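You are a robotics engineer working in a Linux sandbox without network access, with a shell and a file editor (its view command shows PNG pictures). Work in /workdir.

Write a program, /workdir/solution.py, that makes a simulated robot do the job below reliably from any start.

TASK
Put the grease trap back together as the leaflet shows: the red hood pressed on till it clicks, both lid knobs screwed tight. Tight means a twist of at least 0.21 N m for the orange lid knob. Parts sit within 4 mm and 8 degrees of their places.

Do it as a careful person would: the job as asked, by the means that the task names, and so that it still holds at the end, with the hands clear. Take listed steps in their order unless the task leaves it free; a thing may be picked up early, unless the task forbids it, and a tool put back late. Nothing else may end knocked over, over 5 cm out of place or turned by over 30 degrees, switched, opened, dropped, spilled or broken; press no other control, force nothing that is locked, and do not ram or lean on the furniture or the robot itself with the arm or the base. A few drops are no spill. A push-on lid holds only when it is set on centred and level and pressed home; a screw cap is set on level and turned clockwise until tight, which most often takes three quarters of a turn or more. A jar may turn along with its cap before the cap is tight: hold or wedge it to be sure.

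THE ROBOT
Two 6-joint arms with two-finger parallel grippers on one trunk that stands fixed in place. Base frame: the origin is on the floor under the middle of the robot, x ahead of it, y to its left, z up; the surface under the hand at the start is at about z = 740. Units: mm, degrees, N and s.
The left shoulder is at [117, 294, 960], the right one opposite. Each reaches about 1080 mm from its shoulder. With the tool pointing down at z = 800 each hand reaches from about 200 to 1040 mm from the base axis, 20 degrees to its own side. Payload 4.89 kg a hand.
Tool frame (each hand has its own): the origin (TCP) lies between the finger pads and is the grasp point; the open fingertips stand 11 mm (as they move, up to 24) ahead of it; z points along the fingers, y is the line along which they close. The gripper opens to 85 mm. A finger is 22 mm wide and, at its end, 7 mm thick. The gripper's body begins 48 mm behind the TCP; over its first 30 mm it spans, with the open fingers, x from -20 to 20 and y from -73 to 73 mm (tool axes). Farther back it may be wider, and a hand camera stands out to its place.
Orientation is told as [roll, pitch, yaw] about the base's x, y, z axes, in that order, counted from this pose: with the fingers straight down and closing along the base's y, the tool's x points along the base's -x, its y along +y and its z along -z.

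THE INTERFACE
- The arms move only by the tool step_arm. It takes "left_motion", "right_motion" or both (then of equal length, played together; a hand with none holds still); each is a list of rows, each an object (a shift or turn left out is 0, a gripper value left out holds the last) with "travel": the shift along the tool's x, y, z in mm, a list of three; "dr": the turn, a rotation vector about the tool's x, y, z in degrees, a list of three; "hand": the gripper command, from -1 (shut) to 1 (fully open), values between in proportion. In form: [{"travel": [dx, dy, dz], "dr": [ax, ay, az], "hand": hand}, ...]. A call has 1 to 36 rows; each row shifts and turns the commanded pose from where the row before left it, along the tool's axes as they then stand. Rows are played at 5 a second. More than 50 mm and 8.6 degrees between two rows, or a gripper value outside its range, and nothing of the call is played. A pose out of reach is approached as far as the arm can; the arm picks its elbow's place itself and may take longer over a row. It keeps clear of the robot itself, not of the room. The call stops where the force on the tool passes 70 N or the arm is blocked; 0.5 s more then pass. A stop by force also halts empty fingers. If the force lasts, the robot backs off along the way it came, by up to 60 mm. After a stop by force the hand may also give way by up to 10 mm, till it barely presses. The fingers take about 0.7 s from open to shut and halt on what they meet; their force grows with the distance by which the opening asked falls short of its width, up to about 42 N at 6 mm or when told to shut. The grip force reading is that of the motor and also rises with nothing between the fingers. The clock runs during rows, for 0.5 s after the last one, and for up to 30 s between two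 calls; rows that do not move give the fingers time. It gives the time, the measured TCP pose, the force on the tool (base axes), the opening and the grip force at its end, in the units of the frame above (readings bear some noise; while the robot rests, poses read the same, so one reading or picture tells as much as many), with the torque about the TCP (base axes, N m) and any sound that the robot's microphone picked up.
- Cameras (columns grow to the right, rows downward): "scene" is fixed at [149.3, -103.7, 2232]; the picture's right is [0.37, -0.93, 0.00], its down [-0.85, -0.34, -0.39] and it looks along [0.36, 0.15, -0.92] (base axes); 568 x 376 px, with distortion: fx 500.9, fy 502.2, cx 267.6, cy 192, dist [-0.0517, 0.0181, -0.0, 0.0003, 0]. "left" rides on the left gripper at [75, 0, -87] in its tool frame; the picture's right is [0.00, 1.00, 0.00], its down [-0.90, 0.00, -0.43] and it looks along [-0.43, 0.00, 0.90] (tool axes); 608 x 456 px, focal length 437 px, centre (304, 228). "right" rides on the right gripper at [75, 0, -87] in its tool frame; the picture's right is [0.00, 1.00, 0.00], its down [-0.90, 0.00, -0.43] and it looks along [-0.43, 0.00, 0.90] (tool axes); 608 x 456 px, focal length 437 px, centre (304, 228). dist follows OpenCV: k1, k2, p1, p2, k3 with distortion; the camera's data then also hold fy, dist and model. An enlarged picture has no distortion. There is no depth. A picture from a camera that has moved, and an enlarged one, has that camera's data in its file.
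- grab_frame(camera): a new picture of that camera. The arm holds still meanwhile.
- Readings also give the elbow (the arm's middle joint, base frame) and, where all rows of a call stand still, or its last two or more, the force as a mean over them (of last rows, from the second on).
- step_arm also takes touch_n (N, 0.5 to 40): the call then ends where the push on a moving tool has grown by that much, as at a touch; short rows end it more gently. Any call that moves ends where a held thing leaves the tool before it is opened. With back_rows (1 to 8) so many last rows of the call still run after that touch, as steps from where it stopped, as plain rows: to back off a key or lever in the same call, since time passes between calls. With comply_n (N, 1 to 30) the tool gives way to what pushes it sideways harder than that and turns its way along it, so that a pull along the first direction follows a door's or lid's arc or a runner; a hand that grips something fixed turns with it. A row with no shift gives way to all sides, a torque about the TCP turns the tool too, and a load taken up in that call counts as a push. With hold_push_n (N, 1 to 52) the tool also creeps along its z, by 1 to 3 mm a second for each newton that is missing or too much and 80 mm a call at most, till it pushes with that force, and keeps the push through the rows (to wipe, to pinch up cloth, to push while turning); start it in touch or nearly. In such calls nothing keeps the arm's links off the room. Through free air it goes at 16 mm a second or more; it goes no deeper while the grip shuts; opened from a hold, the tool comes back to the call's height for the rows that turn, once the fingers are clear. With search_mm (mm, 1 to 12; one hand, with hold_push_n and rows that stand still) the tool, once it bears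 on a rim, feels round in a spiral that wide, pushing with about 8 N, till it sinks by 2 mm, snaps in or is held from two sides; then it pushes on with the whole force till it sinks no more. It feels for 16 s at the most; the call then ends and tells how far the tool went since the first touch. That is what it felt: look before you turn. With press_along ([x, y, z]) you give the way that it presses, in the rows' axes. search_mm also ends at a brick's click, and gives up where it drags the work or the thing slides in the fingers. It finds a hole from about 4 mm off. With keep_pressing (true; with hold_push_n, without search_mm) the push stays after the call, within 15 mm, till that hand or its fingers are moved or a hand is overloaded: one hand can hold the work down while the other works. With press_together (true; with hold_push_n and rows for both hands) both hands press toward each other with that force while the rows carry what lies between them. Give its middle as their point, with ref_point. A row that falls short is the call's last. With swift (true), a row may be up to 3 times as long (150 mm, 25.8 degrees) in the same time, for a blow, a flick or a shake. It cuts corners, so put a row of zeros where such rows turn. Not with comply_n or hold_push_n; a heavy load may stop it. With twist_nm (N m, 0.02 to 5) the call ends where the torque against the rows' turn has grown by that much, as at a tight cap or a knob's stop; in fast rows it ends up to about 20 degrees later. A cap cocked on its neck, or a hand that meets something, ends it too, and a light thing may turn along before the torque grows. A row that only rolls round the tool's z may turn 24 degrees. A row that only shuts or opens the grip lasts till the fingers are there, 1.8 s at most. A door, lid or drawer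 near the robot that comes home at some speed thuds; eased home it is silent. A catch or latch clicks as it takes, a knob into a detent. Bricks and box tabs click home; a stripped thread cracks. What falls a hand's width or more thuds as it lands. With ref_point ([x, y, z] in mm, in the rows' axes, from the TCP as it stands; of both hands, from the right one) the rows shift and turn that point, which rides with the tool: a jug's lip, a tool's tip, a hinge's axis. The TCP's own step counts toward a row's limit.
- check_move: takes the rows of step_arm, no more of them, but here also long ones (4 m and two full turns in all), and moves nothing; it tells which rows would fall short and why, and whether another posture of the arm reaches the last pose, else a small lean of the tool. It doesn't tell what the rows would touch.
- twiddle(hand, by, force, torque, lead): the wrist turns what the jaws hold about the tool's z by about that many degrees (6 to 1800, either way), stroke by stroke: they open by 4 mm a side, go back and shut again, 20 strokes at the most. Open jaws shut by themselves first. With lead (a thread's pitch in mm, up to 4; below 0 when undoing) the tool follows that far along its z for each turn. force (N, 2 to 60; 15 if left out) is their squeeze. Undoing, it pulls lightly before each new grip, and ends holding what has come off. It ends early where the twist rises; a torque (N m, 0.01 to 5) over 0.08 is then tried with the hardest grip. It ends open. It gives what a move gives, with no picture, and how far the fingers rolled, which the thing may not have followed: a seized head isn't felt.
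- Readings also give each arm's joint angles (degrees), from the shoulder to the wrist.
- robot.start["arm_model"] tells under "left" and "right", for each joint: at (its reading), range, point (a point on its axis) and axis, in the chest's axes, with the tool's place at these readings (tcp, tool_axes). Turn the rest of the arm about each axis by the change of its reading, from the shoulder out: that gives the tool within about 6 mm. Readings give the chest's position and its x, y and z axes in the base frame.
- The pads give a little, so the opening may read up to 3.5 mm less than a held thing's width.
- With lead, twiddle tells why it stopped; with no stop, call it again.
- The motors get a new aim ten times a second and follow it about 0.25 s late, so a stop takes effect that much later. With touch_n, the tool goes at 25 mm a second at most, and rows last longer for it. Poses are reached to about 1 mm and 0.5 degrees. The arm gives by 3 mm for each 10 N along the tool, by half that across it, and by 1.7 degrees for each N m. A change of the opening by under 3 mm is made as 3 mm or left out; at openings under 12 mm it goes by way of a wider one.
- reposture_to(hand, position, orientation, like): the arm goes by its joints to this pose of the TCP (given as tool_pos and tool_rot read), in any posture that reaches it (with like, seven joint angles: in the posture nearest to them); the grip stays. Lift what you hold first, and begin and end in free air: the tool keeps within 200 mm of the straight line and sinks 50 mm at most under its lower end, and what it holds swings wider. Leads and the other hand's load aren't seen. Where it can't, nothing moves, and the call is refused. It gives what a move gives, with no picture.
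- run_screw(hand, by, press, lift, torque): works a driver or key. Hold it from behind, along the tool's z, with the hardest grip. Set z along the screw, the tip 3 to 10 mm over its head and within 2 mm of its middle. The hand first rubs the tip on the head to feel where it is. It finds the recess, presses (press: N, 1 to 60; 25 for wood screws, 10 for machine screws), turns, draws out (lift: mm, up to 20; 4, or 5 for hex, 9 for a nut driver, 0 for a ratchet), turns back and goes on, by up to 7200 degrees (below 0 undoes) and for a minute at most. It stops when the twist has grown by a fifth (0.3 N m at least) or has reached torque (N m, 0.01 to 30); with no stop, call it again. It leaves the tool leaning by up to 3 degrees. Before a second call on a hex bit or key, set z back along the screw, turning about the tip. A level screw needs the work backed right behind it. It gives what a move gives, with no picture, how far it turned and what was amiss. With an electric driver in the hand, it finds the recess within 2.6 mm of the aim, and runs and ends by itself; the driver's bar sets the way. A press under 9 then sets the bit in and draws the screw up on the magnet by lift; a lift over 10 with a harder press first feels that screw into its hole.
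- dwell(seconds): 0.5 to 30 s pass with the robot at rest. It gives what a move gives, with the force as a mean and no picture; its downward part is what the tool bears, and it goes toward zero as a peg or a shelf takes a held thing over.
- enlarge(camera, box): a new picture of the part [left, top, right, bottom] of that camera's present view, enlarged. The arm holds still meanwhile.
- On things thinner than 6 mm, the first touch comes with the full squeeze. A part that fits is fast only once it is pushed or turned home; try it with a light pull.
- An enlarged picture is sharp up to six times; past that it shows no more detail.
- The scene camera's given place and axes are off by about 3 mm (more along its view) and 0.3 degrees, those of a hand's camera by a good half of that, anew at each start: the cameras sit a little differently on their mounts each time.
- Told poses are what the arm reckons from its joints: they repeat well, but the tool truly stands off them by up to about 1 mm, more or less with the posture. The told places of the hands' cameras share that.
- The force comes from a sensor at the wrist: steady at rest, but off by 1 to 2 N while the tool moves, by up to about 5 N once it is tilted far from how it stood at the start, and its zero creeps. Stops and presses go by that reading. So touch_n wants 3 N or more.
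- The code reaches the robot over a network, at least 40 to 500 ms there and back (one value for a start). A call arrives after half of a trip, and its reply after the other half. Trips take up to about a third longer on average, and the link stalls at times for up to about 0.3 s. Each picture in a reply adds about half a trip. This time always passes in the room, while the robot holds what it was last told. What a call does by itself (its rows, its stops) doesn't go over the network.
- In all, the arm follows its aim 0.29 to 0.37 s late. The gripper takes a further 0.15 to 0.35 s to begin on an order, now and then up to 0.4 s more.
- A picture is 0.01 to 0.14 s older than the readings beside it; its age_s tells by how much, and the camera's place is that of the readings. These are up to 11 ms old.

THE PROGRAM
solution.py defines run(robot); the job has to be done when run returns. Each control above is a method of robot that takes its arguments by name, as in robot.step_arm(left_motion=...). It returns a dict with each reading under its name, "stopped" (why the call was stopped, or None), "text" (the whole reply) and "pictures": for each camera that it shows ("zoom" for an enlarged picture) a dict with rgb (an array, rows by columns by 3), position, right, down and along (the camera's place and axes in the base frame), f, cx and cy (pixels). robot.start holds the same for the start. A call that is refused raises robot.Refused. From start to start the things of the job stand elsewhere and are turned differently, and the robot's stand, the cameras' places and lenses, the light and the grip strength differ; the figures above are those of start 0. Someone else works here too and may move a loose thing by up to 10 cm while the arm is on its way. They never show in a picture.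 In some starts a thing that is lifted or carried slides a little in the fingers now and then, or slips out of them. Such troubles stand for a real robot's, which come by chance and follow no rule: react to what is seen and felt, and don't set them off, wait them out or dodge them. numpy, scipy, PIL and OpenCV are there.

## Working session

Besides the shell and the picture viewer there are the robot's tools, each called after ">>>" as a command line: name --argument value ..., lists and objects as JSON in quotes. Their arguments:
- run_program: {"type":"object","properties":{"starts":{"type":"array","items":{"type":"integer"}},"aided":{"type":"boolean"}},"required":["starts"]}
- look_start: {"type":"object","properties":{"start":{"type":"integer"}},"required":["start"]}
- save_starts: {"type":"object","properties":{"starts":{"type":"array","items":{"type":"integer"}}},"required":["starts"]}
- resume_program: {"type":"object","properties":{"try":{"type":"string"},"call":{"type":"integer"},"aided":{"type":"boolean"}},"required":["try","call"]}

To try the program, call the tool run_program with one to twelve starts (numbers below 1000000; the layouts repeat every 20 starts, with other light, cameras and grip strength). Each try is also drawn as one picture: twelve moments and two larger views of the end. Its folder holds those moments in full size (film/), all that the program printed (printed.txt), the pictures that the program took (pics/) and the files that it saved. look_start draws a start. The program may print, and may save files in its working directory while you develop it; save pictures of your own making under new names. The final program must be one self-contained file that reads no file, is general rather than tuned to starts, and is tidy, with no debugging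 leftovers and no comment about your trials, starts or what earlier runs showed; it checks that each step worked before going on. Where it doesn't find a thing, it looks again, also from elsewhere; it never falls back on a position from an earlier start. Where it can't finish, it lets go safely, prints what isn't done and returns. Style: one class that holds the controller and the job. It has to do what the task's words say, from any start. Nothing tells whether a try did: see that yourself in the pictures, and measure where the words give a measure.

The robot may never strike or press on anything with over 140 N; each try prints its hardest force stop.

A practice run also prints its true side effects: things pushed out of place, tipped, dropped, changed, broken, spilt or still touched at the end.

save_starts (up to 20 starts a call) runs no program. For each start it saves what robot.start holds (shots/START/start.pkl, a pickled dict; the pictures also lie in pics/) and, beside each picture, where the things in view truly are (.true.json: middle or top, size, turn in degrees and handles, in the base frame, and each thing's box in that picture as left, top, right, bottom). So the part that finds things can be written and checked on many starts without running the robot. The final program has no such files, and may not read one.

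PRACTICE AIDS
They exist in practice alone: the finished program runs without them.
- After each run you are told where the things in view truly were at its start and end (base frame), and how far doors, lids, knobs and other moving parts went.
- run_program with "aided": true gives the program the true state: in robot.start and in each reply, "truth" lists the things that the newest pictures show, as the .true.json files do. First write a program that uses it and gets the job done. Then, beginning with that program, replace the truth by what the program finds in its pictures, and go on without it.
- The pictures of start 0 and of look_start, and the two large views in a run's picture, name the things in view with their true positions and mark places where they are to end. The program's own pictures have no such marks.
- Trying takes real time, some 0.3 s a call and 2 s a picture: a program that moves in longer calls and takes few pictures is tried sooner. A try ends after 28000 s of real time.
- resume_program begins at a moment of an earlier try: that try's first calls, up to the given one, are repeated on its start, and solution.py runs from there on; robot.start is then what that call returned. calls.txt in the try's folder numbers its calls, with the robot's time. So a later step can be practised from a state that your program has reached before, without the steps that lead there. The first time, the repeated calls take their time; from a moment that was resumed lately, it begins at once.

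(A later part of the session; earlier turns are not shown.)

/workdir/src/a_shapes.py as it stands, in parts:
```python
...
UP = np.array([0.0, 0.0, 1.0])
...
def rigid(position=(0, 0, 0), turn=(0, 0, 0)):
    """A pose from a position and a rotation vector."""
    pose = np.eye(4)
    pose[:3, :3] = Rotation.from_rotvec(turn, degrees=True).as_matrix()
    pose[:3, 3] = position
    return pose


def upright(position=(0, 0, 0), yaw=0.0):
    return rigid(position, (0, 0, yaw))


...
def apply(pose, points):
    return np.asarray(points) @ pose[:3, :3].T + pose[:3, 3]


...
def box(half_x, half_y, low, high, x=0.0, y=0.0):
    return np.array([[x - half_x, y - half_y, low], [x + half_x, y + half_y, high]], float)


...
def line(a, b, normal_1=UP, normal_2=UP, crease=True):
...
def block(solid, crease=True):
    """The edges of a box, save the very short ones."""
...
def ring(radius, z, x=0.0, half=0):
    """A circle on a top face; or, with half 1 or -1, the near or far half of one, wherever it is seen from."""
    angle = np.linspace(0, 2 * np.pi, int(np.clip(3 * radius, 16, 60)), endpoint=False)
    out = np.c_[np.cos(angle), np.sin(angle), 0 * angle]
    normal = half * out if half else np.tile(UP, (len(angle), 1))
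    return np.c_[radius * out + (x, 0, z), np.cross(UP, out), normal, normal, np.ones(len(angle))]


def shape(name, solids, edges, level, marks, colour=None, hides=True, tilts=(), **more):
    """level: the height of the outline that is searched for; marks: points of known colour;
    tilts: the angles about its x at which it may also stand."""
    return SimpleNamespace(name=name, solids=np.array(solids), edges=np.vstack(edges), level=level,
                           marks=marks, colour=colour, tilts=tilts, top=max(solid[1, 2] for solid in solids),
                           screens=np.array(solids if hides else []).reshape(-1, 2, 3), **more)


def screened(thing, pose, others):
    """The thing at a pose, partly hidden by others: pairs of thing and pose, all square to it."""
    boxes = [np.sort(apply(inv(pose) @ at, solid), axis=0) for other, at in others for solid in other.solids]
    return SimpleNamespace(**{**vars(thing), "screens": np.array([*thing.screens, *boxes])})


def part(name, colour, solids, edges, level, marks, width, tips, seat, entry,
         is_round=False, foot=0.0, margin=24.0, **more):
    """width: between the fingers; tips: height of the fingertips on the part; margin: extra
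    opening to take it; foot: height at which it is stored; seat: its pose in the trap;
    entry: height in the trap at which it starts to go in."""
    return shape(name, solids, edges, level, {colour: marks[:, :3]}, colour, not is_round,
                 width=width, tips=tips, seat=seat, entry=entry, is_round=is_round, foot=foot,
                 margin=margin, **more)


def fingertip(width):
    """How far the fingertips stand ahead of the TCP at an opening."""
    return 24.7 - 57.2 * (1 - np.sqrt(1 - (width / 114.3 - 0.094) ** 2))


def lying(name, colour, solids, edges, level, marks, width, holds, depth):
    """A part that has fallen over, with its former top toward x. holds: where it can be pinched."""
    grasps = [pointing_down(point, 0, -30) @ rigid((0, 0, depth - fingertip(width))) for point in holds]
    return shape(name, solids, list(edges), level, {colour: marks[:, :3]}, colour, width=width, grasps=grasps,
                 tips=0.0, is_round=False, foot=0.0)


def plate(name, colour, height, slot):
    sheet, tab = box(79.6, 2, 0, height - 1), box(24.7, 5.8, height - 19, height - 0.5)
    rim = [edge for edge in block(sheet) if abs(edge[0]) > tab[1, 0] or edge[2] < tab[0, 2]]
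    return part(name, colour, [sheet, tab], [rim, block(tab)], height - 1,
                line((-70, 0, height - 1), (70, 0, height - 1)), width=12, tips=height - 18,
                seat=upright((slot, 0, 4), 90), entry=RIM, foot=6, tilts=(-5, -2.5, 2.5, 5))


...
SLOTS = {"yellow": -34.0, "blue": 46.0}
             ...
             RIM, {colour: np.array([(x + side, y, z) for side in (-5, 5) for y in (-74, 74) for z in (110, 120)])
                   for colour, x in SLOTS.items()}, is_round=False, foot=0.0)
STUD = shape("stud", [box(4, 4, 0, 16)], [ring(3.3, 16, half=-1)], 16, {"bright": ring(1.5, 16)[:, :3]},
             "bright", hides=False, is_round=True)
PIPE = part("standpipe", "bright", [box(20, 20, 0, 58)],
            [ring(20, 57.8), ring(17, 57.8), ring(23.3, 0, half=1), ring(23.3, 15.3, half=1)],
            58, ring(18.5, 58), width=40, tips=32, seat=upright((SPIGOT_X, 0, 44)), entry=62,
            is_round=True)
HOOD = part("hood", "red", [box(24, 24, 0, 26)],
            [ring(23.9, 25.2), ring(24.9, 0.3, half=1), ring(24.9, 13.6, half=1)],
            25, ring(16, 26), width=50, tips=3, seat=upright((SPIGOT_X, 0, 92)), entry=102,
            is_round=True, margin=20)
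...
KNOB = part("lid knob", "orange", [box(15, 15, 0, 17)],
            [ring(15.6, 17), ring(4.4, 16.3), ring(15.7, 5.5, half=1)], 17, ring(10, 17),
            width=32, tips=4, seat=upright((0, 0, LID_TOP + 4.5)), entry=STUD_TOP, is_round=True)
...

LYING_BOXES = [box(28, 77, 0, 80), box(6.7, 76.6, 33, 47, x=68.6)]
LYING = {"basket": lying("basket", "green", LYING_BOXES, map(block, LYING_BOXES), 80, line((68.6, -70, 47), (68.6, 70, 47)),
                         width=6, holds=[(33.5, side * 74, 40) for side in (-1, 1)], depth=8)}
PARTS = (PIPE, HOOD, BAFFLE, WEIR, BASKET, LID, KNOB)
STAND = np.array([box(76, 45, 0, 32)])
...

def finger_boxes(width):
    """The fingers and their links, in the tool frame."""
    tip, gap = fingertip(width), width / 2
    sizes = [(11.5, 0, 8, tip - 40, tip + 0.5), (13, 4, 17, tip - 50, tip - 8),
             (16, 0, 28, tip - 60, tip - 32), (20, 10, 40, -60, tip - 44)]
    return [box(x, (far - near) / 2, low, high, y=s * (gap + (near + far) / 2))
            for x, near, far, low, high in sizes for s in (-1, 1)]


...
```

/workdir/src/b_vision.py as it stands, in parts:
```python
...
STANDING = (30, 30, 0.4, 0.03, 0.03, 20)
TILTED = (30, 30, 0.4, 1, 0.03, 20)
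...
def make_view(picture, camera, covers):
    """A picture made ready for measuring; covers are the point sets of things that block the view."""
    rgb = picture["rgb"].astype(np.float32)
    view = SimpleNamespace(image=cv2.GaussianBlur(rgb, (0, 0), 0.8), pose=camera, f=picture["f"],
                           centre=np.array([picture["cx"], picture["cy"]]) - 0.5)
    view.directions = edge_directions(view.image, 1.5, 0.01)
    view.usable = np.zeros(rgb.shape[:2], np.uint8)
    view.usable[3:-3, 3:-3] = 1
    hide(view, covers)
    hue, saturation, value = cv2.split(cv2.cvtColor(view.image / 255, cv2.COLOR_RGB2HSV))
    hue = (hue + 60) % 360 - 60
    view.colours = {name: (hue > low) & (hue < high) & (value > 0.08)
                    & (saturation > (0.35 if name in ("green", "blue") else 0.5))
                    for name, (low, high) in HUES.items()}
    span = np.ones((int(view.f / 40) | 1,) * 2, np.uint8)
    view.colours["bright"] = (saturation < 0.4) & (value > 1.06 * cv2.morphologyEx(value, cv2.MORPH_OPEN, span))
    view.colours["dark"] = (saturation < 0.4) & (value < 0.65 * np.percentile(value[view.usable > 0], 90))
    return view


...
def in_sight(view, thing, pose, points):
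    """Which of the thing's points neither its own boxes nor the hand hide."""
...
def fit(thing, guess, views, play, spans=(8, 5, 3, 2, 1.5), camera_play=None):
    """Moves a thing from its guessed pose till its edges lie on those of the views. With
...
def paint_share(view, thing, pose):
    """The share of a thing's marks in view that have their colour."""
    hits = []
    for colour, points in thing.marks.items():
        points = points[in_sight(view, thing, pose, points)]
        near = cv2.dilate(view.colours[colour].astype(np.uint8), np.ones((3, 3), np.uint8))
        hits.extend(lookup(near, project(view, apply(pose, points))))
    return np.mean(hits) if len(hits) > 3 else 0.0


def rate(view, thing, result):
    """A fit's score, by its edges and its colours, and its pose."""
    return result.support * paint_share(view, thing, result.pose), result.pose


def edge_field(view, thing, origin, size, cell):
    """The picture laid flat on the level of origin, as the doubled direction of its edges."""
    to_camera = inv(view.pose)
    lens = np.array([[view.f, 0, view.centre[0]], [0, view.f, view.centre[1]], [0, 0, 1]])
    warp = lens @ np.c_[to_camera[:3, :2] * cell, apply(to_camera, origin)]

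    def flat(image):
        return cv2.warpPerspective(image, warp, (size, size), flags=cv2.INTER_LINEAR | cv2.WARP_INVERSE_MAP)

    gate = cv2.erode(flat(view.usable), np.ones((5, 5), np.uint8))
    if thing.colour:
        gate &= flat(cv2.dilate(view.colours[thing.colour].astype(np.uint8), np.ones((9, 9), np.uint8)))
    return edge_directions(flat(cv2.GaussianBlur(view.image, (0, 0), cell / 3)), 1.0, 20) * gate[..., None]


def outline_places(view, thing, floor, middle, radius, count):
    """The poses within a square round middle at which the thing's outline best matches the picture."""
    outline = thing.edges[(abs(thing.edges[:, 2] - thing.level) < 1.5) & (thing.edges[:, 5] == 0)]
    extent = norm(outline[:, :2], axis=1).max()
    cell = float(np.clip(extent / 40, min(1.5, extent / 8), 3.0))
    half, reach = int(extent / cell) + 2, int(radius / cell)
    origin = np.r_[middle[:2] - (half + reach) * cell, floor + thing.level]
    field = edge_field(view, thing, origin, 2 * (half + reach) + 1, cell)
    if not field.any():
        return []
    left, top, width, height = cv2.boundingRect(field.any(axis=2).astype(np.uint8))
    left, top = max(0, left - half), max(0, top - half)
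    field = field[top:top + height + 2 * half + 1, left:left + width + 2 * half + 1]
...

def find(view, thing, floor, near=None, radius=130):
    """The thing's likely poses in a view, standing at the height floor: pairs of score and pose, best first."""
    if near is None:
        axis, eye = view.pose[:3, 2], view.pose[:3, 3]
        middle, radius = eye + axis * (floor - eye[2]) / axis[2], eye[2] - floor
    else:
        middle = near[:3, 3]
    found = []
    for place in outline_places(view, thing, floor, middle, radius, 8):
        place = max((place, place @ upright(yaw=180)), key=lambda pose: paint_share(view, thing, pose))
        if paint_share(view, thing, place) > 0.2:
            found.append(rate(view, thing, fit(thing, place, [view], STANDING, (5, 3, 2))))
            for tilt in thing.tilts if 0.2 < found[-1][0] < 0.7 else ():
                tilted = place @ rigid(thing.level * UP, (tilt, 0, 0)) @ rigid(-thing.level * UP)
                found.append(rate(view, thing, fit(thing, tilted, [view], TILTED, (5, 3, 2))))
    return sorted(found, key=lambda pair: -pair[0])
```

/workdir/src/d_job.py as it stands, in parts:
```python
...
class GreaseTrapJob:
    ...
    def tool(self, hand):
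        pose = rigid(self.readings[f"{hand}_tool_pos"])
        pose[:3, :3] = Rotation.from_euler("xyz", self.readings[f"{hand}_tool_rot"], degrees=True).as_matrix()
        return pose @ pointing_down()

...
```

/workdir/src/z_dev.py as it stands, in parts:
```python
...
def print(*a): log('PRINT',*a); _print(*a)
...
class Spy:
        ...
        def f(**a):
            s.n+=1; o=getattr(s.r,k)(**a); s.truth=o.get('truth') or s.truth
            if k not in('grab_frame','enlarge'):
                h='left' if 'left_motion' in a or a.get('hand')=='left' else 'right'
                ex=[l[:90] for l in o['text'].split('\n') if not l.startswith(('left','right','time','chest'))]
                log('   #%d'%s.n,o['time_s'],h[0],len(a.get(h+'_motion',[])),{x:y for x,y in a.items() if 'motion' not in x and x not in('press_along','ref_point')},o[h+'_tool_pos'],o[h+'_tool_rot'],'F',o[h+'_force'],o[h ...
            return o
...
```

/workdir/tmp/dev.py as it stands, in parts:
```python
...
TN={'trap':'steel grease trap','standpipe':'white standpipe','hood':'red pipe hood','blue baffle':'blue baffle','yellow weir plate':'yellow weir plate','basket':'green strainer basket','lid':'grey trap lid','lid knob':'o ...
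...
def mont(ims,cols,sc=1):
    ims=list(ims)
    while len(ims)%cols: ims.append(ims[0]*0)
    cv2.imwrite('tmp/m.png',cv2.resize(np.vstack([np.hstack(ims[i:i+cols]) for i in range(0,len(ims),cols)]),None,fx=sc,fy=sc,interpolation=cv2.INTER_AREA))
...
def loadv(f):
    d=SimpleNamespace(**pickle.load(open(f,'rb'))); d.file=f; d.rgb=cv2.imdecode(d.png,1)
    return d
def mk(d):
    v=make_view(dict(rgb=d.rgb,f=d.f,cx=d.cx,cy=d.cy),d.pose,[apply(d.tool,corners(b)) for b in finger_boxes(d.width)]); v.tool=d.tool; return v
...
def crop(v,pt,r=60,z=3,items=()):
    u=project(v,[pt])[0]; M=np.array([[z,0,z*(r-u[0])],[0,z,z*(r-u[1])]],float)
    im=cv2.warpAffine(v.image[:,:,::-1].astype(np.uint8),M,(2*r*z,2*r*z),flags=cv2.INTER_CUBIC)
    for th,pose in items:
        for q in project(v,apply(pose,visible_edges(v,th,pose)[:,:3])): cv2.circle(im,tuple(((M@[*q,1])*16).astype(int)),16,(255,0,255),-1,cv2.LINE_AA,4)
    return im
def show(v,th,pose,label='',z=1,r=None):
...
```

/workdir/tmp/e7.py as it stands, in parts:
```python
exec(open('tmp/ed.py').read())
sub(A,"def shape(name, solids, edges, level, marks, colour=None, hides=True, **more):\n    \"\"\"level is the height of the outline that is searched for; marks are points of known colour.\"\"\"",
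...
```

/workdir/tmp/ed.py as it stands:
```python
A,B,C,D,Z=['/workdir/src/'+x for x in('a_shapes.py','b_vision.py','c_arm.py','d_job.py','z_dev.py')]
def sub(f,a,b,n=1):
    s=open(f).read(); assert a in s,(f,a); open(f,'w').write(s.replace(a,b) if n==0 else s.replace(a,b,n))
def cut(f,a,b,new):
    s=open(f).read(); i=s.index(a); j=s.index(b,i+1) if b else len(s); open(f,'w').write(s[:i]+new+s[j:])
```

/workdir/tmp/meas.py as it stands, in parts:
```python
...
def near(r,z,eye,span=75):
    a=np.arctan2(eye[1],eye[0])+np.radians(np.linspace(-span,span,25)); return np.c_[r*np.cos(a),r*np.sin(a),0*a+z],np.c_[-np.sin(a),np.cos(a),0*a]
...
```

>>> run_program --starts '[3,7,9,11,12,14,16,17]' --aided true

```text
start 3: the program ran to its end; ended at 163 s after 84 calls; force stops 0; side effects: none; picture: runs/024_start3/film.png
truly, at the start (base frame, mm): steel grease trap middle [656.0, 6.0, 817.0], turned -93.0 degrees; yellow weir plate middle [667.0, 327.0, 800.0], turned -96.0 degrees; blue baffle middle [662.0, 278.0, 809.0], turned -96.0 degrees; green strainer basket middle [819.0, 398.0, 792.0], turned -169.0 degrees; white standpipe middle [493.0, 232.0, 769.0], turned -81.0 degrees; grey trap lid middle [623.0, -279.0, 759.0], turned 3.0 degrees; red pipe hood middle [564.0, 443.0, 753.0], turned -17.0 degrees; orange lid knob middle [464.0, 134.0, 748.0], turned -139.0 degrees; orange lid knob middle [526.0, -441.0, 748.0], turned -107.0 degrees; baffle stand middle [664.0, 302.0, 756.0], turned -96.0 degrees; blue stacking post middle [620.0, 630.0, 775.0], turned -90.0 degrees; blue stacking post middle [690.0, 630.0, 775.0], turned -90.0 degrees; yellow divider middle [615.0, 696.0, 776.0], turned 0.0 degrees; yellow divider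 middle [615.0, 732.0, 776.0], turned 0.0 degrees
truly, at the end (base frame, mm): steel grease trap middle [656.0, 6.0, 817.0], turned -93.0 degrees; yellow weir plate middle [671.0, 328.0, 800.0], turned -97.0 degrees; blue baffle middle [666.0, 208.0, 761.0], turned -169.0 degrees; green strainer basket middle [842.0, 337.0, 792.0], turned -167.0 degrees; grey trap lid middle [623.0, -279.0, 759.0], turned 3.0 degrees; red pipe hood middle [703.0, -94.0, 769.0], turned -85.0 degrees; orange lid knob middle [482.0, 48.0, 748.0], turned -132.0 degrees; orange lid knob middle [526.0, -441.0, 748.0], turned -107.0 degrees; baffle stand middle [665.0, 304.0, 756.0], turned -97.0 degrees; leaflet middle [927.0, 34.0, 873.0], turned -83.0 degrees; blue stacking post middle [690.0, 630.0, 775.0], turned -90.0 degrees; blue stacking post middle [620.0, 630.0, 775.0], turned -90.0 degrees

start 7: the program ran to its end; ended at 253 s after 131 calls; force stops 0; side effects: trap basket was dropped, not set down; trap baffle was dropped, not set down; trap weir was dropped, not set down; picture: runs/024_start7/film.png
truly, at the start (base frame, mm): steel grease trap middle [694.0, 157.0, 817.0], turned -82.0 degrees; yellow weir plate middle [789.0, 446.0, 800.0], turned -69.0 degrees; blue baffle middle [807.0, 400.0, 809.0], turned -69.0 degrees; green strainer basket middle [792.0, 611.0, 792.0], turned -5.0 degrees; white standpipe middle [620.0, 590.0, 769.0], turned 32.0 degrees; grey trap lid middle [672.0, -170.0, 759.0], turned -8.0 degrees; red pipe hood middle [584.0, 420.0, 753.0], turned -134.0 degrees; orange lid knob middle [622.0, 508.0, 748.0], turned 60.0 degrees; orange lid knob middle [577.0, -334.0, 748.0], turned 16.0 degrees; baffle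 stand middle [798.0, 423.0, 756.0], turned -69.0 degrees; blue stacking post middle [670.0, 780.0, 775.0], turned -90.0 degrees
truly, at the end (base frame, mm): steel grease trap middle [694.0, 157.0, 817.0], turned -82.0 degrees; yellow weir plate middle [712.0, 207.0, 812.0], turned -8.0 degrees; blue baffle middle [719.0, 100.0, 824.0], turned -78.0 degrees; green strainer basket middle [771.0, 459.0, 820.0], turned -52.0 degrees; white standpipe middle [594.0, 721.0, 762.0], turned -133.0 degrees; grey trap lid middle [672.0, -170.0, 759.0], turned -8.0 degrees; orange lid knob middle [577.0, -334.0, 748.0], turned 16.0 degrees; baffle stand middle [800.0, 425.0, 756.0], turned -70.0 degrees; blue stacking post middle [740.0, 780.0, 775.0], turned -90.0 degrees; blue stacking post middle [670.0, 780.0, 775.0], turned -90.0 degrees

start 9: the program ran to its end; ended at 222 s after 103 calls; force stops 0; side effects: trap pipe on the floor; picture: runs/024_start9/film.png
truly, at the start (base frame, mm): steel grease trap middle [726.0, 45.0, 817.0], turned -89.0 degrees; yellow weir plate middle [616.0, 313.0, 800.0], turned -104.0 degrees; blue baffle middle [603.0, 265.0, 809.0], turned -104.0 degrees; green strainer basket middle [704.0, 465.0, 792.0], turned -161.0 degrees; white standpipe middle [511.0, 437.0, 769.0], turned 132.0 degrees; grey trap lid middle [825.0, -299.0, 759.0], turned -179.0 degrees; red pipe hood middle [544.0, 5.0, 753.0], turned -119.0 degrees; orange lid knob middle [542.0, 519.0, 748.0], turned 137.0 degrees; orange lid knob middle [570.0, -299.0, 748.0], turned -99.0 degrees; baffle stand middle [609.0, 289.0, 756.0], turned -104.0 degrees; blue stacking post middle [670.0, 680.0, 775.0], turned -90.0 degrees;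 blue stacking post middle [740.0, 680.0, 775.0], turned -90.0 degrees; red clip middle [600.0, 675.0, 752.0], turned -90.0 degrees; yellow divider middle [665.0, 746.0, 776.0], turned 0.0 degrees
truly, at the end (base frame, mm): steel grease trap middle [726.0, 45.0, 817.0], turned -89.0 degrees; yellow weir plate middle [724.0, 71.0, 789.0], turned -171.0 degrees; blue baffle middle [644.0, 251.0, 804.0], turned -104.0 degrees; green strainer basket middle [719.0, 89.0, 853.0], turned 153.0 degrees; grey trap lid middle [825.0, -299.0, 759.0], turned -179.0 degrees; red pipe hood middle [672.0, -51.0, 769.0], turned 39.0 degrees; orange lid knob middle [711.0, 318.0, 748.0], turned -77.0 degrees; orange lid knob middle [570.0, -299.0, 748.0], turned -99.0 degrees; baffle stand middle [609.0, 289.0, 756.0], turned -104.0 degrees; leaflet middle [1012.0, 157.0, 873.0], turned -86.0 degrees

start 11: the program ran to its end; ended at 218 s after 94 calls; force stops 0; side effects: trap hood on the floor; picture: runs/024_start11/film.png
truly, at the start (base frame, mm): steel grease trap middle [615.0, -26.0, 817.0], turned 81.0 degrees; yellow weir plate middle [710.0, 248.0, 800.0], turned -88.0 degrees; blue baffle middle [712.0, 198.0, 809.0], turned -88.0 degrees; green strainer basket middle [638.0, 413.0, 792.0], turned -22.0 degrees; white standpipe middle [487.0, 402.0, 769.0], turned 21.0 degrees; grey trap lid middle [558.0, -369.0, 759.0], turned 0.0 degrees; red pipe hood middle [397.0, 421.0, 753.0], turned -137.0 degrees; orange lid knob middle [530.0, 254.0, 748.0], turned -48.0 degrees; orange lid knob middle [671.0, -531.0, 748.0], turned 132.0 degrees; baffle stand middle [711.0, 223.0, 756.0], turned -88.0 degrees; blue stacking post middle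 [640.0, 580.0, 775.0], turned -90.0 degrees; blue stacking post middle [570.0, 580.0, 775.0], turned -90.0 degrees; red clip middle [500.0, 575.0, 752.0], turned -90.0 degrees; yellow divider middle [565.0, 646.0, 776.0], turned 0.0 degrees
truly, at the end (base frame, mm): steel grease trap middle [615.0, -26.0, 817.0], turned 81.0 degrees; yellow weir plate middle [619.0, 1.0, 784.0], turned 27.0 degrees; blue baffle middle [740.0, 151.0, 761.0], turned -96.0 degrees; green strainer basket middle [854.0, 349.0, 780.0], turned -102.0 degrees; white standpipe middle [560.0, 233.0, 769.0], turned 67.0 degrees; grey trap lid middle [558.0, -369.0, 759.0], turned 0.0 degrees; orange lid knob middle [433.0, 253.0, 748.0], turned -50.0 degrees; orange lid knob middle [671.0, -531.0, 748.0], turned 132.0 degrees; baffle stand middle [709.0, 222.0, 756.0], turned -88.0 degrees; blue stacking post middle [640.0, 580.0, 775.0], turned -90.0 degrees; blue stacking post middle [570.0, 580.0, 775.0], turned -90.0 degrees; white roller middle [605.0, -885.0, 750.0], turned -90.0 degrees

start 12: the program ran to its end; ended at 199 s after 92 calls; force stops 0; side effects: trap pipe on the floor; picture: runs/024_start12/film.png
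truly, at the start (base frame, mm): steel grease trap middle [576.0, 11.0, 817.0], turned -31.0 degrees; yellow weir plate middle [622.0, 275.0, 800.0], turned -96.0 degrees; blue baffle middle [616.0, 225.0, 809.0], turned -96.0 degrees; green strainer basket middle [631.0, 438.0, 792.0], turned -41.0 degrees; white standpipe middle [394.0, 230.0, 769.0], turned 139.0 degrees; grey trap lid middle [571.0, -307.0, 759.0], turned 175.0 degrees; red pipe hood middle [403.0, 352.0, 753.0], turned 15.0 degrees; orange lid knob middle [473.0, 425.0, 748.0], turned -141.0 degrees; orange lid knob middle [619.0, -484.0, 748.0], turned -112.0 degrees; baffle stand middle [619.0, 250.0, 756.0], turned -96.0 degrees; leaflet middle [908.0, -50.0, 873.0], turned -96.0 degrees
truly, at the end (base frame, mm): steel grease trap middle [576.0, 11.0, 817.0], turned -31.0 degrees; yellow weir plate middle [595.0, 172.0, 763.0], turned 131.0 degrees; blue baffle middle [624.0, 248.0, 809.0], turned -102.0 degrees; green strainer basket middle [660.0, 127.0, 805.0], turned -128.0 degrees; grey trap lid middle [571.0, -307.0, 759.0], turned 175.0 degrees; red pipe hood middle [558.0, 202.0, 753.0], turned -40.0 degrees; orange lid knob middle [614.0, 264.0, 762.0], turned -26.0 degrees; orange lid knob middle [619.0, -484.0, 748.0], turned -112.0 degrees; baffle stand middle [628.0, 267.0, 756.0], turned -102.0 degrees; leaflet middle [908.0, -50.0, 873.0], turned -96.0 degrees; white roller middle [605.0, -835.0, 750.0], turned -90.0 degrees; white roller middle [595.0, -890.0, 750.0], turned -90.0 degrees

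start 14: the program ran to its end; ended at 211 s after 94 calls; force stops 0; side effects: none; picture: runs/024_start14/film.png
truly, at the start (base frame, mm): steel grease trap middle [626.0, 58.0, 817.0], turned -87.0 degrees; yellow weir plate middle [648.0, 339.0, 800.0], turned -82.0 degrees; blue baffle middle [655.0, 290.0, 809.0], turned -82.0 degrees; green strainer basket middle [508.0, 525.0, 792.0], turned 66.0 degrees; white standpipe middle [474.0, 185.0, 769.0], turned 107.0 degrees; grey trap lid middle [633.0, -248.0, 759.0], turned 0.0 degrees; red pipe hood middle [464.0, 380.0, 753.0], turned -7.0 degrees; orange lid knob middle [469.0, 306.0, 748.0], turned -68.0 degrees; orange lid knob middle [593.0, -431.0, 748.0], turned 39.0 degrees; baffle stand middle [652.0, 314.0, 756.0], turned -82.0 degrees; leaflet middle [926.0, 137.0, 873.0], turned -78.0 degrees
truly, at the end (base frame, mm): steel grease trap middle [626.0, 58.0, 817.0], turned -87.0 degrees; yellow weir plate middle [660.0, 289.0, 838.0], turned -81.0 degrees; blue baffle middle [656.0, 284.0, 809.0], turned -81.0 degrees; green strainer basket middle [559.0, 412.0, 792.0], turned 76.0 degrees; white standpipe middle [603.0, 44.0, 766.0], turned -1.0 degrees; grey trap lid middle [633.0, -248.0, 759.0], turned 0.0 degrees; red pipe hood middle [506.0, 253.0, 753.0], turned 152.0 degrees; orange lid knob middle [618.0, 205.0, 892.0], turned -116.0 degrees; orange lid knob middle [593.0, -431.0, 748.0], turned 39.0 degrees; baffle stand middle [652.0, 314.0, 756.0], turned -81.0 degrees; blue stacking post middle [620.0, 680.0, 775.0], turned -90.0 degrees; red clip middle [550.0, 675.0, 752.0], turned -90.0 degrees; blue stacking post middle [690.0, 680.0, 775.0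], turned -90.0 degrees; yellow divider middle [615.0, 746.0, 776.0], turned 0.0 degrees; white roller middle [655.0, -785.0, 750.0], turned -90.0 degrees

start 16: the program ran to its end; ended at 174 s after 74 calls; force stops 0; side effects: none; picture: runs/024_start16/film.png
truly, at the start (base frame, mm): steel grease trap middle [769.0, 74.0, 817.0], turned -98.0 degrees; yellow weir plate middle [777.0, 356.0, 800.0], turned -75.0 degrees; blue baffle middle [790.0, 308.0, 809.0], turned -75.0 degrees; green strainer basket middle [876.0, 527.0, 792.0], turned -1.0 degrees; white standpipe middle [603.0, 415.0, 769.0], turned -54.0 degrees; grey trap lid middle [741.0, -215.0, 759.0], turned 1.0 degrees; red pipe hood middle [601.0, -4.0, 753.0], turned -64.0 degrees; orange lid knob middle [605.0, 184.0, 748.0], turned 56.0 degrees; orange lid knob middle [649.0, -384.0, 748.0], turned 108.0 degrees; baffle stand middle [784.0, 332.0, 756.0], turned -75.0 degrees
truly, at the end (base frame, mm): steel grease trap middle [769.0, 74.0, 817.0], turned -98.0 degrees; yellow weir plate middle [769.0, 97.0, 802.0], turned 141.0 degrees; blue baffle middle [739.0, 20.0, 824.0], turned -126.0 degrees; green strainer basket middle [785.0, 429.0, 795.0], turned -5.0 degrees; white standpipe middle [670.0, 3.0, 904.0], turned -134.0 degrees; grey trap lid middle [741.0, -215.0, 759.0], turned 1.0 degrees; red pipe hood middle [598.0, -30.0, 753.0], turned -59.0 degrees; orange lid knob middle [581.0, 259.0, 748.0], turned 67.0 degrees; baffle stand middle [786.0, 333.0, 756.0], turned -76.0 degrees; blue stacking post middle [790.0, 680.0, 775.0], turned -90.0 degrees; blue stacking post middle [720.0, 680.0, 775.0], turned -90.0 degrees; red clip middle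 [650.0, 675.0, 752.0], turned -90.0 degrees; yellow divider middle [715.0, 746.0, 776.0], turned 0.0 degrees; yellow divider middle [715.0, 782.0, 776.0], turned 0.0 degrees

start 17: the program ran to its end; ended at 168 s after 85 calls; force stops 0; side effects: rack post tipped; rack post was pushed out of place; picture: runs/024_start17/film.png
truly, at the start (base frame, mm): steel grease trap middle [672.0, 33.0, 817.0], turned -5.0 degrees; yellow weir plate middle [821.0, 259.0, 800.0], turned -105.0 degrees; blue baffle middle [808.0, 211.0, 809.0], turned -105.0 degrees; green strainer basket middle [703.0, 465.0, 792.0], turned 122.0 degrees; white standpipe middle [667.0, 209.0, 769.0], turned 101.0 degrees; grey trap lid middle [702.0, -293.0, 759.0], turned 10.0 degrees; red pipe hood middle [507.0, 269.0, 753.0], turned -75.0 degrees; orange lid knob middle [579.0, 383.0, 748.0], turned -116.0 degrees; orange lid knob middle [685.0, -459.0, 748.0], turned 103.0 degrees; baffle stand middle [815.0, 235.0, 756.0], turned -105.0 degrees; blue stacking post middle [670.0, 630.0, 775.0], turned -90.0 degrees
truly, at the end (base frame, mm): steel grease trap middle [672.0, 33.0, 817.0], turned -5.0 degrees; blue baffle middle [718.0, 19.0, 823.0], turned 128.0 degrees; green strainer basket middle [649.0, 552.0, 780.0], turned -57.0 degrees; white standpipe middle [692.0, 322.0, 762.0], turned 178.0 degrees; grey trap lid middle [702.0, -293.0, 759.0], turned 10.0 degrees; red pipe hood middle [692.0, 143.0, 753.0], turned 33.0 degrees; orange lid knob middle [526.0, 68.0, 883.0], turned -148.0 degrees; red clip middle [600.0, 625.0, 752.0], turned -90.0 degrees; blue stacking post middle [740.0, 630.0, 775.0], turned -90.0 degrees; yellow divider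 middle [665.0, 699.0, 776.0], turned 0.0 degrees; blue stacking post middle [655.0, 658.0, 750.0], turned 87.0 degrees; yellow divider middle [665.0, 732.0, 776.0], turned 0.0 degrees; yellow divider middle [665.0, 768.0, 776.0], turned 0.0 degrees; divider stand middle [665.0, 750.0, 753.0], turned -90.0 degrees
```

```bash
cd /workdir; grep -E "DROPPED|^X" runs/024_start*/log.txt | sed 's/runs.024_start//; s/.log.txt:DROPPED//' | tr -d "'(),[]" | sort -k2,3 -s | cut -c1-110
```

```text
11 basket call 91 view 29 row 10 21 lean 0 moved 226 intrap 408 -177 40 tilt 90
12 basket call 89 view 28 row 14 17 lean 0 moved 313 intrap 12 143 65 tilt 11
14 basket call 91 view 29 row 9 17 lean 0 moved 125 intrap -357 -48 52 tilt 0
16 basket call 71 view 23 row 14 21 lean 0 moved 135 intrap -354 -34 55 tilt 2
17 basket call 82 view 26 row 12 23 lean 0 moved 102 intrap -68 515 40 tilt 90
3 basket call 81 view 26 row 7 17 lean 0 moved 66 intrap -340 168 52 tilt 0
7 basket call 128 view 40 row 11 17 lean 0 moved 151 intrap -288 118 80 tilt 55
9 basket call 100 view 31 row 15 17 lean 0 moved 378 intrap -44 -6 113 tilt 117
11 blue baffle call 78 view 25 row 8 13 lean 0 moved 53 intrap 196 -95 22 tilt 72
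16 blue baffle call 58 view 19 row 16 15 lean 0 moved 293 intrap 58 -22 84 tilt 96
17 blue baffle call 69 view 22 row 14 19 lean 0 moved 213 intrap 47 -10 83 tilt 111
3 blue baffle call 68 view 22 row 8 15 lean 0 moved 69 intrap -202 -1 21 tilt 88
7 blue baffle call 115 view 36 row 14 15 lean 0 moved 311 intrap 60 17 84 tilt 90
9 blue baffle call 87 view 27 row 3 15 lean 0 moved 44 intrap -207 -78 64 tilt 3
11 hood call 54 view 17 row 14 23 lean 0 moved 469 intrap 679 -98 -715 tilt 95
12 hood call 48 view 15 row 7 19 lean 0 moved 76 intrap -255 171 13 tilt 0
12 hood call 61 view 19 row 10 17 lean 0 moved 155 intrap -101 153 16 tilt 171
14 hood call 37 view 12 row 9 25 lean 0 moved 90 intrap -246 -115 13 tilt 0
14 hood call 50 view 16 row 5 17 lean 0 moved 23 intrap -225 -113 13 tilt 0
14 hood call 63 view 20 row 7 17 lean 0 moved 25 intrap -201 -110 13 tilt 180
17 hood call 37 view 12 row 11 17 lean 0 moved 224 intrap 10 111 13 tilt 0
3 hood call 42 view 14 row 16 23 lean 0 moved 554 intrap 97 52 29 tilt 95
7 hood call 89 view 28 row 14 21 lean 0 moved 208 intrap -70 -39 17 tilt 0
9 hood call 48 view 15 row 7 15 lean 0 moved 33 intrap 31 -151 13 tilt 0
9 hood call 61 view 19 row 14 19 lean 0 moved 115 intrap 95 -56 29 tilt 92
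12 lid knob call 11 view 4 row 3 21 lean 0 moved 1 intrap -303 302 8 tilt 0
12 lid knob call 24 view 8 row 11 21 lean 0 moved 224 intrap -96 218 22 tilt 90
14 lid knob call 11 view 4 row 16 15 lean 0 moved 181 intrap -147 0 152 tilt 0
17 lid knob call 11 view 4 row 15 17 lean 0 moved 320 intrap -148 22 143 tilt 0
7 lid knob call 11 view 4 row 2 21 lean 0 moved 1 intrap -356 -22 8 tilt 0
7 lid knob call 24 view 8 row 2 21 lean 0 moved 1 intrap -356 -21 8 tilt 0
7 lid knob call 37 view 12 row 12 21 lean 0 moved 462 intrap 108 -39 12 tilt 0
9 lid knob call 11 view 4 row 6 17 lean 0 moved 17 intrap -464 -166 8 tilt 0
9 lid knob call 24 view 8 row 15 17 lean 0 moved 247 intrap -273 -10 8 tilt 180
11 standpipe call 15 view 6 row 2 17 lean 0 moved 4 intrap 401 194 29 tilt 0
11 standpipe call 28 view 10 row 4 17 lean 0 moved 2 intrap 401 196 29 tilt 0
11 standpipe call 41 view 14 row 9 17 lean 0 moved 183 intrap 248 98 29 tilt 0
12 standpipe call 37 view 11 row 7 17 lean 0 moved 759 intrap -893 526 -718 tilt 95
14 standpipe call 24 view 8 row 16 19 lean 6 moved 192 intrap 13 -24 26 tilt 95
16 standpipe call 15 view 6 row 9 23 lean 0 moved 369 intrap 49 -158 29 tilt 0
16 standpipe call 28 view 10 row 11 19 lean 0 moved 73 intrap 69 -86 164 tilt 0
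17 standpipe call 24 view 8 row 3 13 lean 0 moved 115 intrap -5 290 22 tilt 95
3 standpipe call 16 view 6 row 2 19 lean 0 moved 15 intrap -231 -168 29 tilt 0
3 standpipe call 29 view 10 row 8 19 lean 0 moved 55 intrap -272 -133 22 tilt 95
7 standpipe call 50 view 16 row 5 23 lean 0 moved 2 intrap -438 -16 29 tilt 0
7 standpipe call 63 view 20 row 3 21 lean 0 moved 0 intrap -436 -18 29 tilt 0
7 standpipe call 76 view 24 row 8 23 lean 0 moved 139 intrap -572 -21 22 tilt 95
9 standpipe call 37 view 11 row 3 21 lean 0 moved 880 intrap -424 -1090 -718 tilt 95
12/log.txt:X the blue baffle is not where it was
14/log.txt:X the blue baffle is not where it was
16/log.txt:X the hood is not where it was
17/log.txt:X the left hand met something on its way down
11/log.txt:X the lid knob is not where it was
16/log.txt:X the lid knob is not where it was
3/log.txt:X the lid knob is not where it was
11 yellow weir plate call 65 view 21 row 11 15 lean 0 moved 264 intrap 27 0 44 tilt 131
12 yellow weir plate call 74 view 23 row 8 17 lean 0 moved 106 intrap -79 146 25 tilt 97
14 yellow weir plate call 76 view 24 row 7 13 lean 0 moved 53 intrap -229 46 98 tilt 2
16 yellow weir plate call 45 view 15 row 14 13 lean 0 moved 249 intrap -33 -8 149 tilt 36
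17 yellow weir plate call 56 view 18 row 16 19 lean 0 moved 293 intrap -28 -8 8 tilt 87
3 yellow weir plate call 55 view 18 row 2 15 lean 0 moved 3 intrap -321 -3 60 tilt 0
7 yellow weir plate call 102 view 32 row 12 15 lean 0 moved 250 intrap -47 25 72 tilt 90
9 yellow weir plate call 74 view 23 row 11 15 lean 0 moved 196 intrap -99 -12 146 tilt 44
```

```bash
cd /workdir
cat > tmp/cases.py <<'E'
CASES=[('024_start17',8,PIPE),('024_start3',10,PIPE),('024_start7',24,PIPE),('024_start14',8,PIPE),('024_start12',19,HOOD),('024_start14',20,HOOD),('024_start3',14,HOOD),('024_start9',19,HOOD),('024_start7',28,HOOD),('024_start9',8,KNOB),('024_start12',8,KNOB),('024_start16',10,PIPE),('022_start12',4,PIPE),('022_start12',5,PIPE),('022_start12',6,PIPE),('022_start17',22,KNOB)]
def case(run,n,th):
    d=loadv('runs/%s/v%03d.pkl'%(run,n)); v=mk(d); T=d.truth; T=T.get('things',T) if isinstance(T,dict) else T
    t=min([t for t in T if t['name']==TN[th.name]],key=lambda t:norm(np.array(t['centre'])[:2]-d.tool[:2,3])); return d,v,t
E
cat > tmp/q20.py <<'E'
exec(open('tmp/dev.py').read()); exec(open('tmp/cases.py').read())
ims=[]
for c in CASES[:12]:
    d,v,t=case(*c); print(c[:2],t['centre'],t['yaw'],t['tilt'],t['size']); ims.append(crop(v,t['centre'],r=50,z=3))
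mont(ims,4)
E
python3 tmp/q20.py
```

```text
('024_start17', 8) [692.0, 322.0, 762.0] 178.0 95 [47.0, 47.0, 58.0]
('024_start3', 10) [537.0, 285.0, 762.0] 105.0 95 [47.0, 47.0, 58.0]
('024_start7', 24) [594.0, 721.0, 762.0] -133.0 95 [47.0, 47.0, 58.0]
('024_start14', 8) [603.0, 44.0, 766.0] -1.0 95 [47.0, 47.0, 58.0]
('024_start12', 19) [568.0, 194.0, 756.0] -45.0 171 [50.0, 50.0, 26.0]
('024_start14', 20) [506.0, 253.0, 753.0] 152.0 180 [50.0, 50.0, 26.0]
('024_start3', 14) [703.0, -94.0, 769.0] -85.0 95 [50.0, 50.0, 26.0]
('024_start9', 19) [672.0, -51.0, 769.0] 39.0 92 [50.0, 50.0, 26.0]
('024_start7', 28) [646.0, 221.0, 757.0] 175.0 0 [50.0, 50.0, 26.0]
('024_start9', 8) [711.0, 318.0, 748.0] -77.0 180 [32.0, 32.0, 17.0]
('024_start12', 8) [606.0, 247.0, 762.0] -20.0 90 [32.0, 32.0, 17.0]
('024_start16', 10) [674.0, 18.0, 904.0] -131.0 0 [47.0, 47.0, 58.0]
```

View /workdir/tmp/m.png

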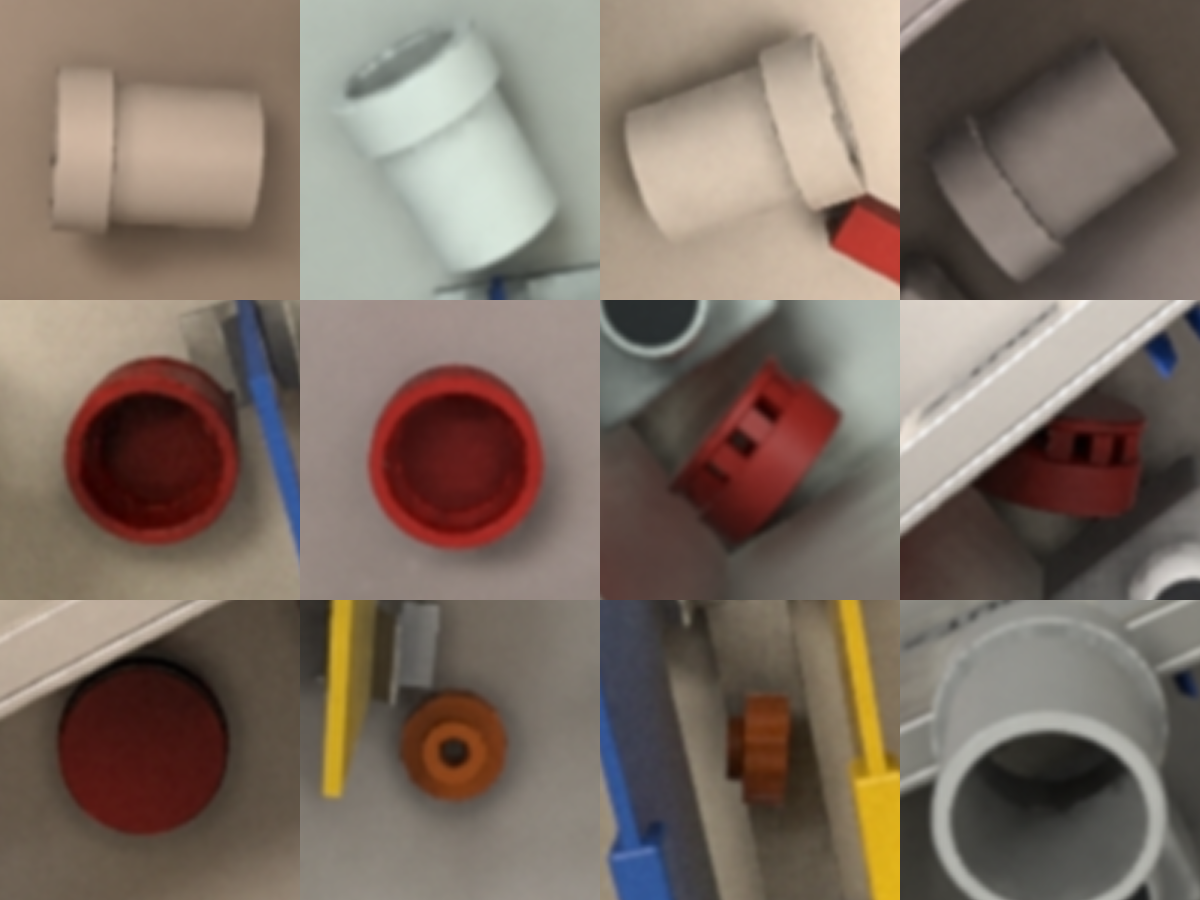

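```bash
cd /workdir; cp -r src tmp/src_023; cat > tmp/e8.py <<'E'
exec(open('tmp/ed.py').read())
cut(A,"def shape(name,","def screened(",'''def tube(radius, low, high):
    """The rims of an upright cylinder, and lines of which two show as its sides in any view."""
    rims = [ring(radius, z, half=1) for z in (low, high)]
    rims[0][:, 9:12], rims[1][:, 9:12] = -UP, UP
    side = line((radius, 0, low), (radius, 0, high), (1, -0.133, 0), (1, 0.133, 0), crease=False)
    return np.vstack(rims + [moved(upright(yaw=yaw), side) for yaw in range(0, 360, 15)])


def moved(pose, edges):
    return np.c_[apply(pose, edges[:, :3]), (edges[:, 3:12].reshape(-1, 3) @ pose[:3, :3].T).reshape(-1, 9), edges[:, 12]]


def shape(name, solids, edges, level, marks, colour, is_round=False, outline=None, tilts=(), foot=0.0, **more):
    """level: the height of the outline that is searched for; marks: points of the thing's colour;
    tilts: the angles about its x at which it may also stand; foot: the height at which it is stored."""
    solids, edges = np.array(solids), np.vstack(edges)
    if outline is None:
        outline = edges[(abs(edges[:, 2] - level) < 1.5) & (edges[:, 5] == 0)]
    return SimpleNamespace(name=name, solids=solids, edges=edges, level=level, outline=outline, colour=colour,
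                           marks={colour: marks} if colour else marks, is_round=is_round, tilts=tilts, foot=foot,
                           top=solids[:, 1, 2].max(), screens=solids[:0] if is_round else solids, **more)


''')
cut(A,"def part(name,","def fingertip(",'''def part(name, colour, solids, edges, level, marks, width, tips, seat, entry, margin=24.0, **more):
    """width: between the fingers; tips: height of the fingertips on the part; margin: extra opening
    to take it; seat: its pose in the trap; entry: height in the trap at which it starts to go in."""
    return shape(name, solids, edges, level, marks, colour, width=width, tips=tips, seat=seat, entry=entry,
                 margin=margin, **more)


''')
s=open(A).read(); i=s.index("def fingertip(width)"); j=s.index("def lying(name"); ft=s[i:j]
s=s[:i]+s[j:]; s=s.replace("def finger_boxes",ft+"def finger_boxes"); open(A,'w').write(s)
cut(A,"def lying(name,","def plate(name",'''def on_its_side(thing, colour, tubes, droop, holds):
    """A round part that lies with its top toward x. tubes: its steps, as radius, from and to."""
    radius, half = max(tubes)[0], thing.top / 2
    pose = rigid((0, 0, radius - droop / 4), (0, 90 + droop, 0)) @ rigid(-half * UP)
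    sides = [line((low - half, s * r, 0), (high - half, s * r, 0)) for r, low, high in tubes for s in (-1, 1)]
    ends = [line((s * half, -r, 0), (s * half, r, 0)) for s, (r, _, _) in zip((-1, 1), tubes)]
    way = shape(thing.name, [box(half, radius, 0, 2 * radius)], [moved(pose, tube(*size)) for size in tubes], radius,
                ring(half / 2, 1.7 * radius), colour, outline=np.vstack(sides + ends), width=thing.width, holds=holds)
    way.screens = way.screens[:0]
    return way


def upside_down(thing, rings, level, marks, holds):
    return shape(thing.name, thing.solids, rings, level, marks, thing.colour, True, width=thing.width, holds=holds)


''')
sub(A,"for colour, x in SLOTS.items()}, is_round=False, foot=0.0)","for colour, x in SLOTS.items()}, None)")
cut(A,'STUD = shape(','\nPIPE =','STUD = shape("stud", [box(4, 4, 0, 16)], [ring(3.3, 16, half=-1)], 16, ring(1.5, 16), "bright", is_round=True)\n')
cut(A,"\nLYING_BOXES =","PARTS = (",'''
# The ways in which a fallen part may rest; holds are where the fingertips take it.
LYING_BASKET = [box(28, 77, 0, 80), box(6.7, 76.6, 33, 47, x=68.6)]
FALLEN = [
    on_its_side(PIPE, "pale", [(23.3, 0, 15.3), (20, 15.3, 58)], 5, [(2, 0, 15)]),
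    on_its_side(HOOD, "red", [(24.9, 0, 13.6), (23.9, 23, 25.5)], 4, [(1, 0, 21)]),
    on_its_side(KNOB, "orange", [(9.3, 0, 5.5), (15.6, 5.5, 17)], 0, [(1, 0, 11.5)]),
    upside_down(HOOD, [ring(24.9, 26), ring(20.5, 26)], 26, ring(22.5, 26), [(-3, 0, 13)]),
    upside_down(KNOB, [ring(15.6, 11.5), ring(9.3, 17), ring(4.4, 17)], 11.5, ring(7, 17), [(-1, 0, 7.5)]),
    shape("basket", LYING_BASKET, [block(solid) for solid in LYING_BASKET], 80, line((68.6, -70, 47), (68.6, 70, 47)),
          "green", width=6, holds=[(29.5, -74, 33), (29.5, 74, 33)]),
]
''')
sub(B,"""    view.colours["dark"] = (saturation < 0.4) & (value < 0.65 * np.percentile(value[view.usable > 0], 90))
""","""    view.colours["dark"] = (saturation < 0.4) & (value < 0.65 * np.percentile(value[view.usable > 0], 90))
    view.colours["pale"] = (saturation < 0.4) & ~view.colours["dark"]
""")
sub(B,"        points = points[in_sight(view, thing, pose, points)]\n","        points = points[in_sight(view, thing, pose, points[:, :3]), :3]\n")
sub(B,"""    outline = thing.edges[(abs(thing.edges[:, 2] - thing.level) < 1.5) & (thing.edges[:, 5] == 0)]
    extent = norm(outline[:, :2], axis=1).max()
""","""    outline = thing.outline
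    extent = norm(outline[:, :2], axis=1).max()
""")
sub(B,"def find(view, thing, floor, near=None, radius=130):","def find(view, thing, floor, near=None, play=STANDING):")
sub(B,"        middle = near[:3, 3]\n","        middle, radius = near[:3, 3], 160\n")
cut(B,"        place = max((place, place @ upright(yaw=180))","    return sorted(found",'''        guesses = [place @ upright(yaw=yaw) for yaw in ((0,) if thing.is_round else (0, 180))]
        rated = [rate(view, thing, fit(thing, guess, [view], play, (5, 3, 2)))
                 for guess in guesses if paint_share(view, thing, guess) > 0.2]
        if rated and 0.2 < rated[0][0] < 0.7:
            guesses = [place @ rigid(thing.level * UP, (tilt, 0, 0)) @ rigid(-thing.level * UP) for tilt in thing.tilts]
            rated += [rate(view, thing, fit(thing, guess, [view], TILTED, (5, 3, 2))) for guess in guesses]
        found += best_first(rated)[:1]
''')
sub(B,"    return sorted(found, key=lambda pair: -pair[0])","    return best_first(found)")
sub(B,"def edge_field(",'''def best_first(rated):
    return sorted(rated, key=lambda entry: -entry[0])


def edge_field(''')
E
python3 tmp/e8.py; cat > tmp/q20.py <<'E'
exec(open('tmp/dev.py').read()); exec(open('tmp/cases.py').read())
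ims=[]
for c in CASES:
    d,v,t=case(*c); th=c[2]; fl=t['foot_top_z'][0] if t['tilt']==0 else 744 if c[:2] in [x[:2] for x in (CASES[3],CASES[6],CASES[7])] else 746 if c==CASES[10] else 740; res=[]
    for k,w in enumerate([th]+[w for w in FALLEN if w.name==th.name]):
        t0=time.time(); f=find(v,w,fl,rigid(t['centre'])); 
        res.append((round(float(f[0][0]),2),k,round(float(norm(f[0][1][:2,3]-t['centre'][:2])),1),round(time.time()-t0,1),w,f[0][1]) if f else (0,k,0,0,w,None))
    print(c[:2],th.name,t['tilt'],[r[:4] for r in res]); b=res[0 if t['tilt']<10 else 1 if t['tilt']<120 else 2]
    if b[5] is not None: ims.append(show(v,b[4],b[5],'%d %.2f'%(b[1],b[0]),z=2.5,r=55))
mont(ims,4)
E
python3 tmp/q20.py
```

```text
('024_start17', 8) standpipe 95 [(0.28, 0, 136.4, 0.0), (0.57, 1, 1.9, 0.2)]
('024_start3', 10) standpipe 95 [(0.09, 0, 53.0, 0.0), (0.26, 1, 3.3, 0.2)]
('024_start7', 24) standpipe 95 [(0.06, 0, 94.6, 0.0), (0.56, 1, 3.7, 0.3)]
('024_start14', 8) standpipe 95 [(0.48, 0, 76.2, 0.0), (0.59, 1, 2.1, 0.3)]
('024_start12', 19) hood 171 [(0.65, 0, 2.5, 0.0), (0.28, 1, 5.8, 0.1), (0.91, 2, 1.1, 0.0)]
('024_start14', 20) hood 180 [(0.45, 0, 0.8, 0.0), (0.31, 1, 6.6, 0.1), (0.96, 2, 1.8, 0.0)]
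('024_start3', 14) hood 95 [(0.26, 0, 7.9, 0.0), (0.4, 1, 0.6, 0.1), (0.17, 2, 5.4, 0.0)]
('024_start9', 19) hood 92 [(0, 0, 0, 0), (0.29, 1, 2.3, 0.1), (0, 2, 0, 0)]
('024_start7', 28) hood 0 [(0.84, 0, 3.2, 0.0), (0.33, 1, 20.2, 0.1), (0.59, 2, 4.9, 0.0)]
('024_start9', 8) lid knob 180 [(0.96, 0, 2.4, 0.0), (0.34, 1, 4.6, 0.0), (0.98, 2, 1.7, 0.0)]
('024_start12', 8) lid knob 90 [(0.25, 0, 5.5, 0.0), (0.3, 1, 3.5, 0.1), (0.21, 2, 6.2, 0.0)]
('024_start16', 10) standpipe 0 [(0.91, 0, 1.3, 0.0), (0.08, 1, 131.4, 0.2)]
('022_start12', 4) standpipe 95 [(0.2, 0, 34.5, 0.0), (0.46, 1, 10.7, 0.3)]
('022_start12', 5) standpipe 95 [(0.17, 0, 41.4, 0.0), (0.27, 1, 7.4, 0.3)]
('022_start12', 6) standpipe 95 [(0.16, 0, 218.4, 0.0), (0.29, 1, 5.8, 0.3)]
('022_start17', 22) lid knob 180 [(0.85, 0, 3.0, 0.0), (0.35, 1, 6.7, 0.1), (0.99, 2, 2.4, 0.0)]
```

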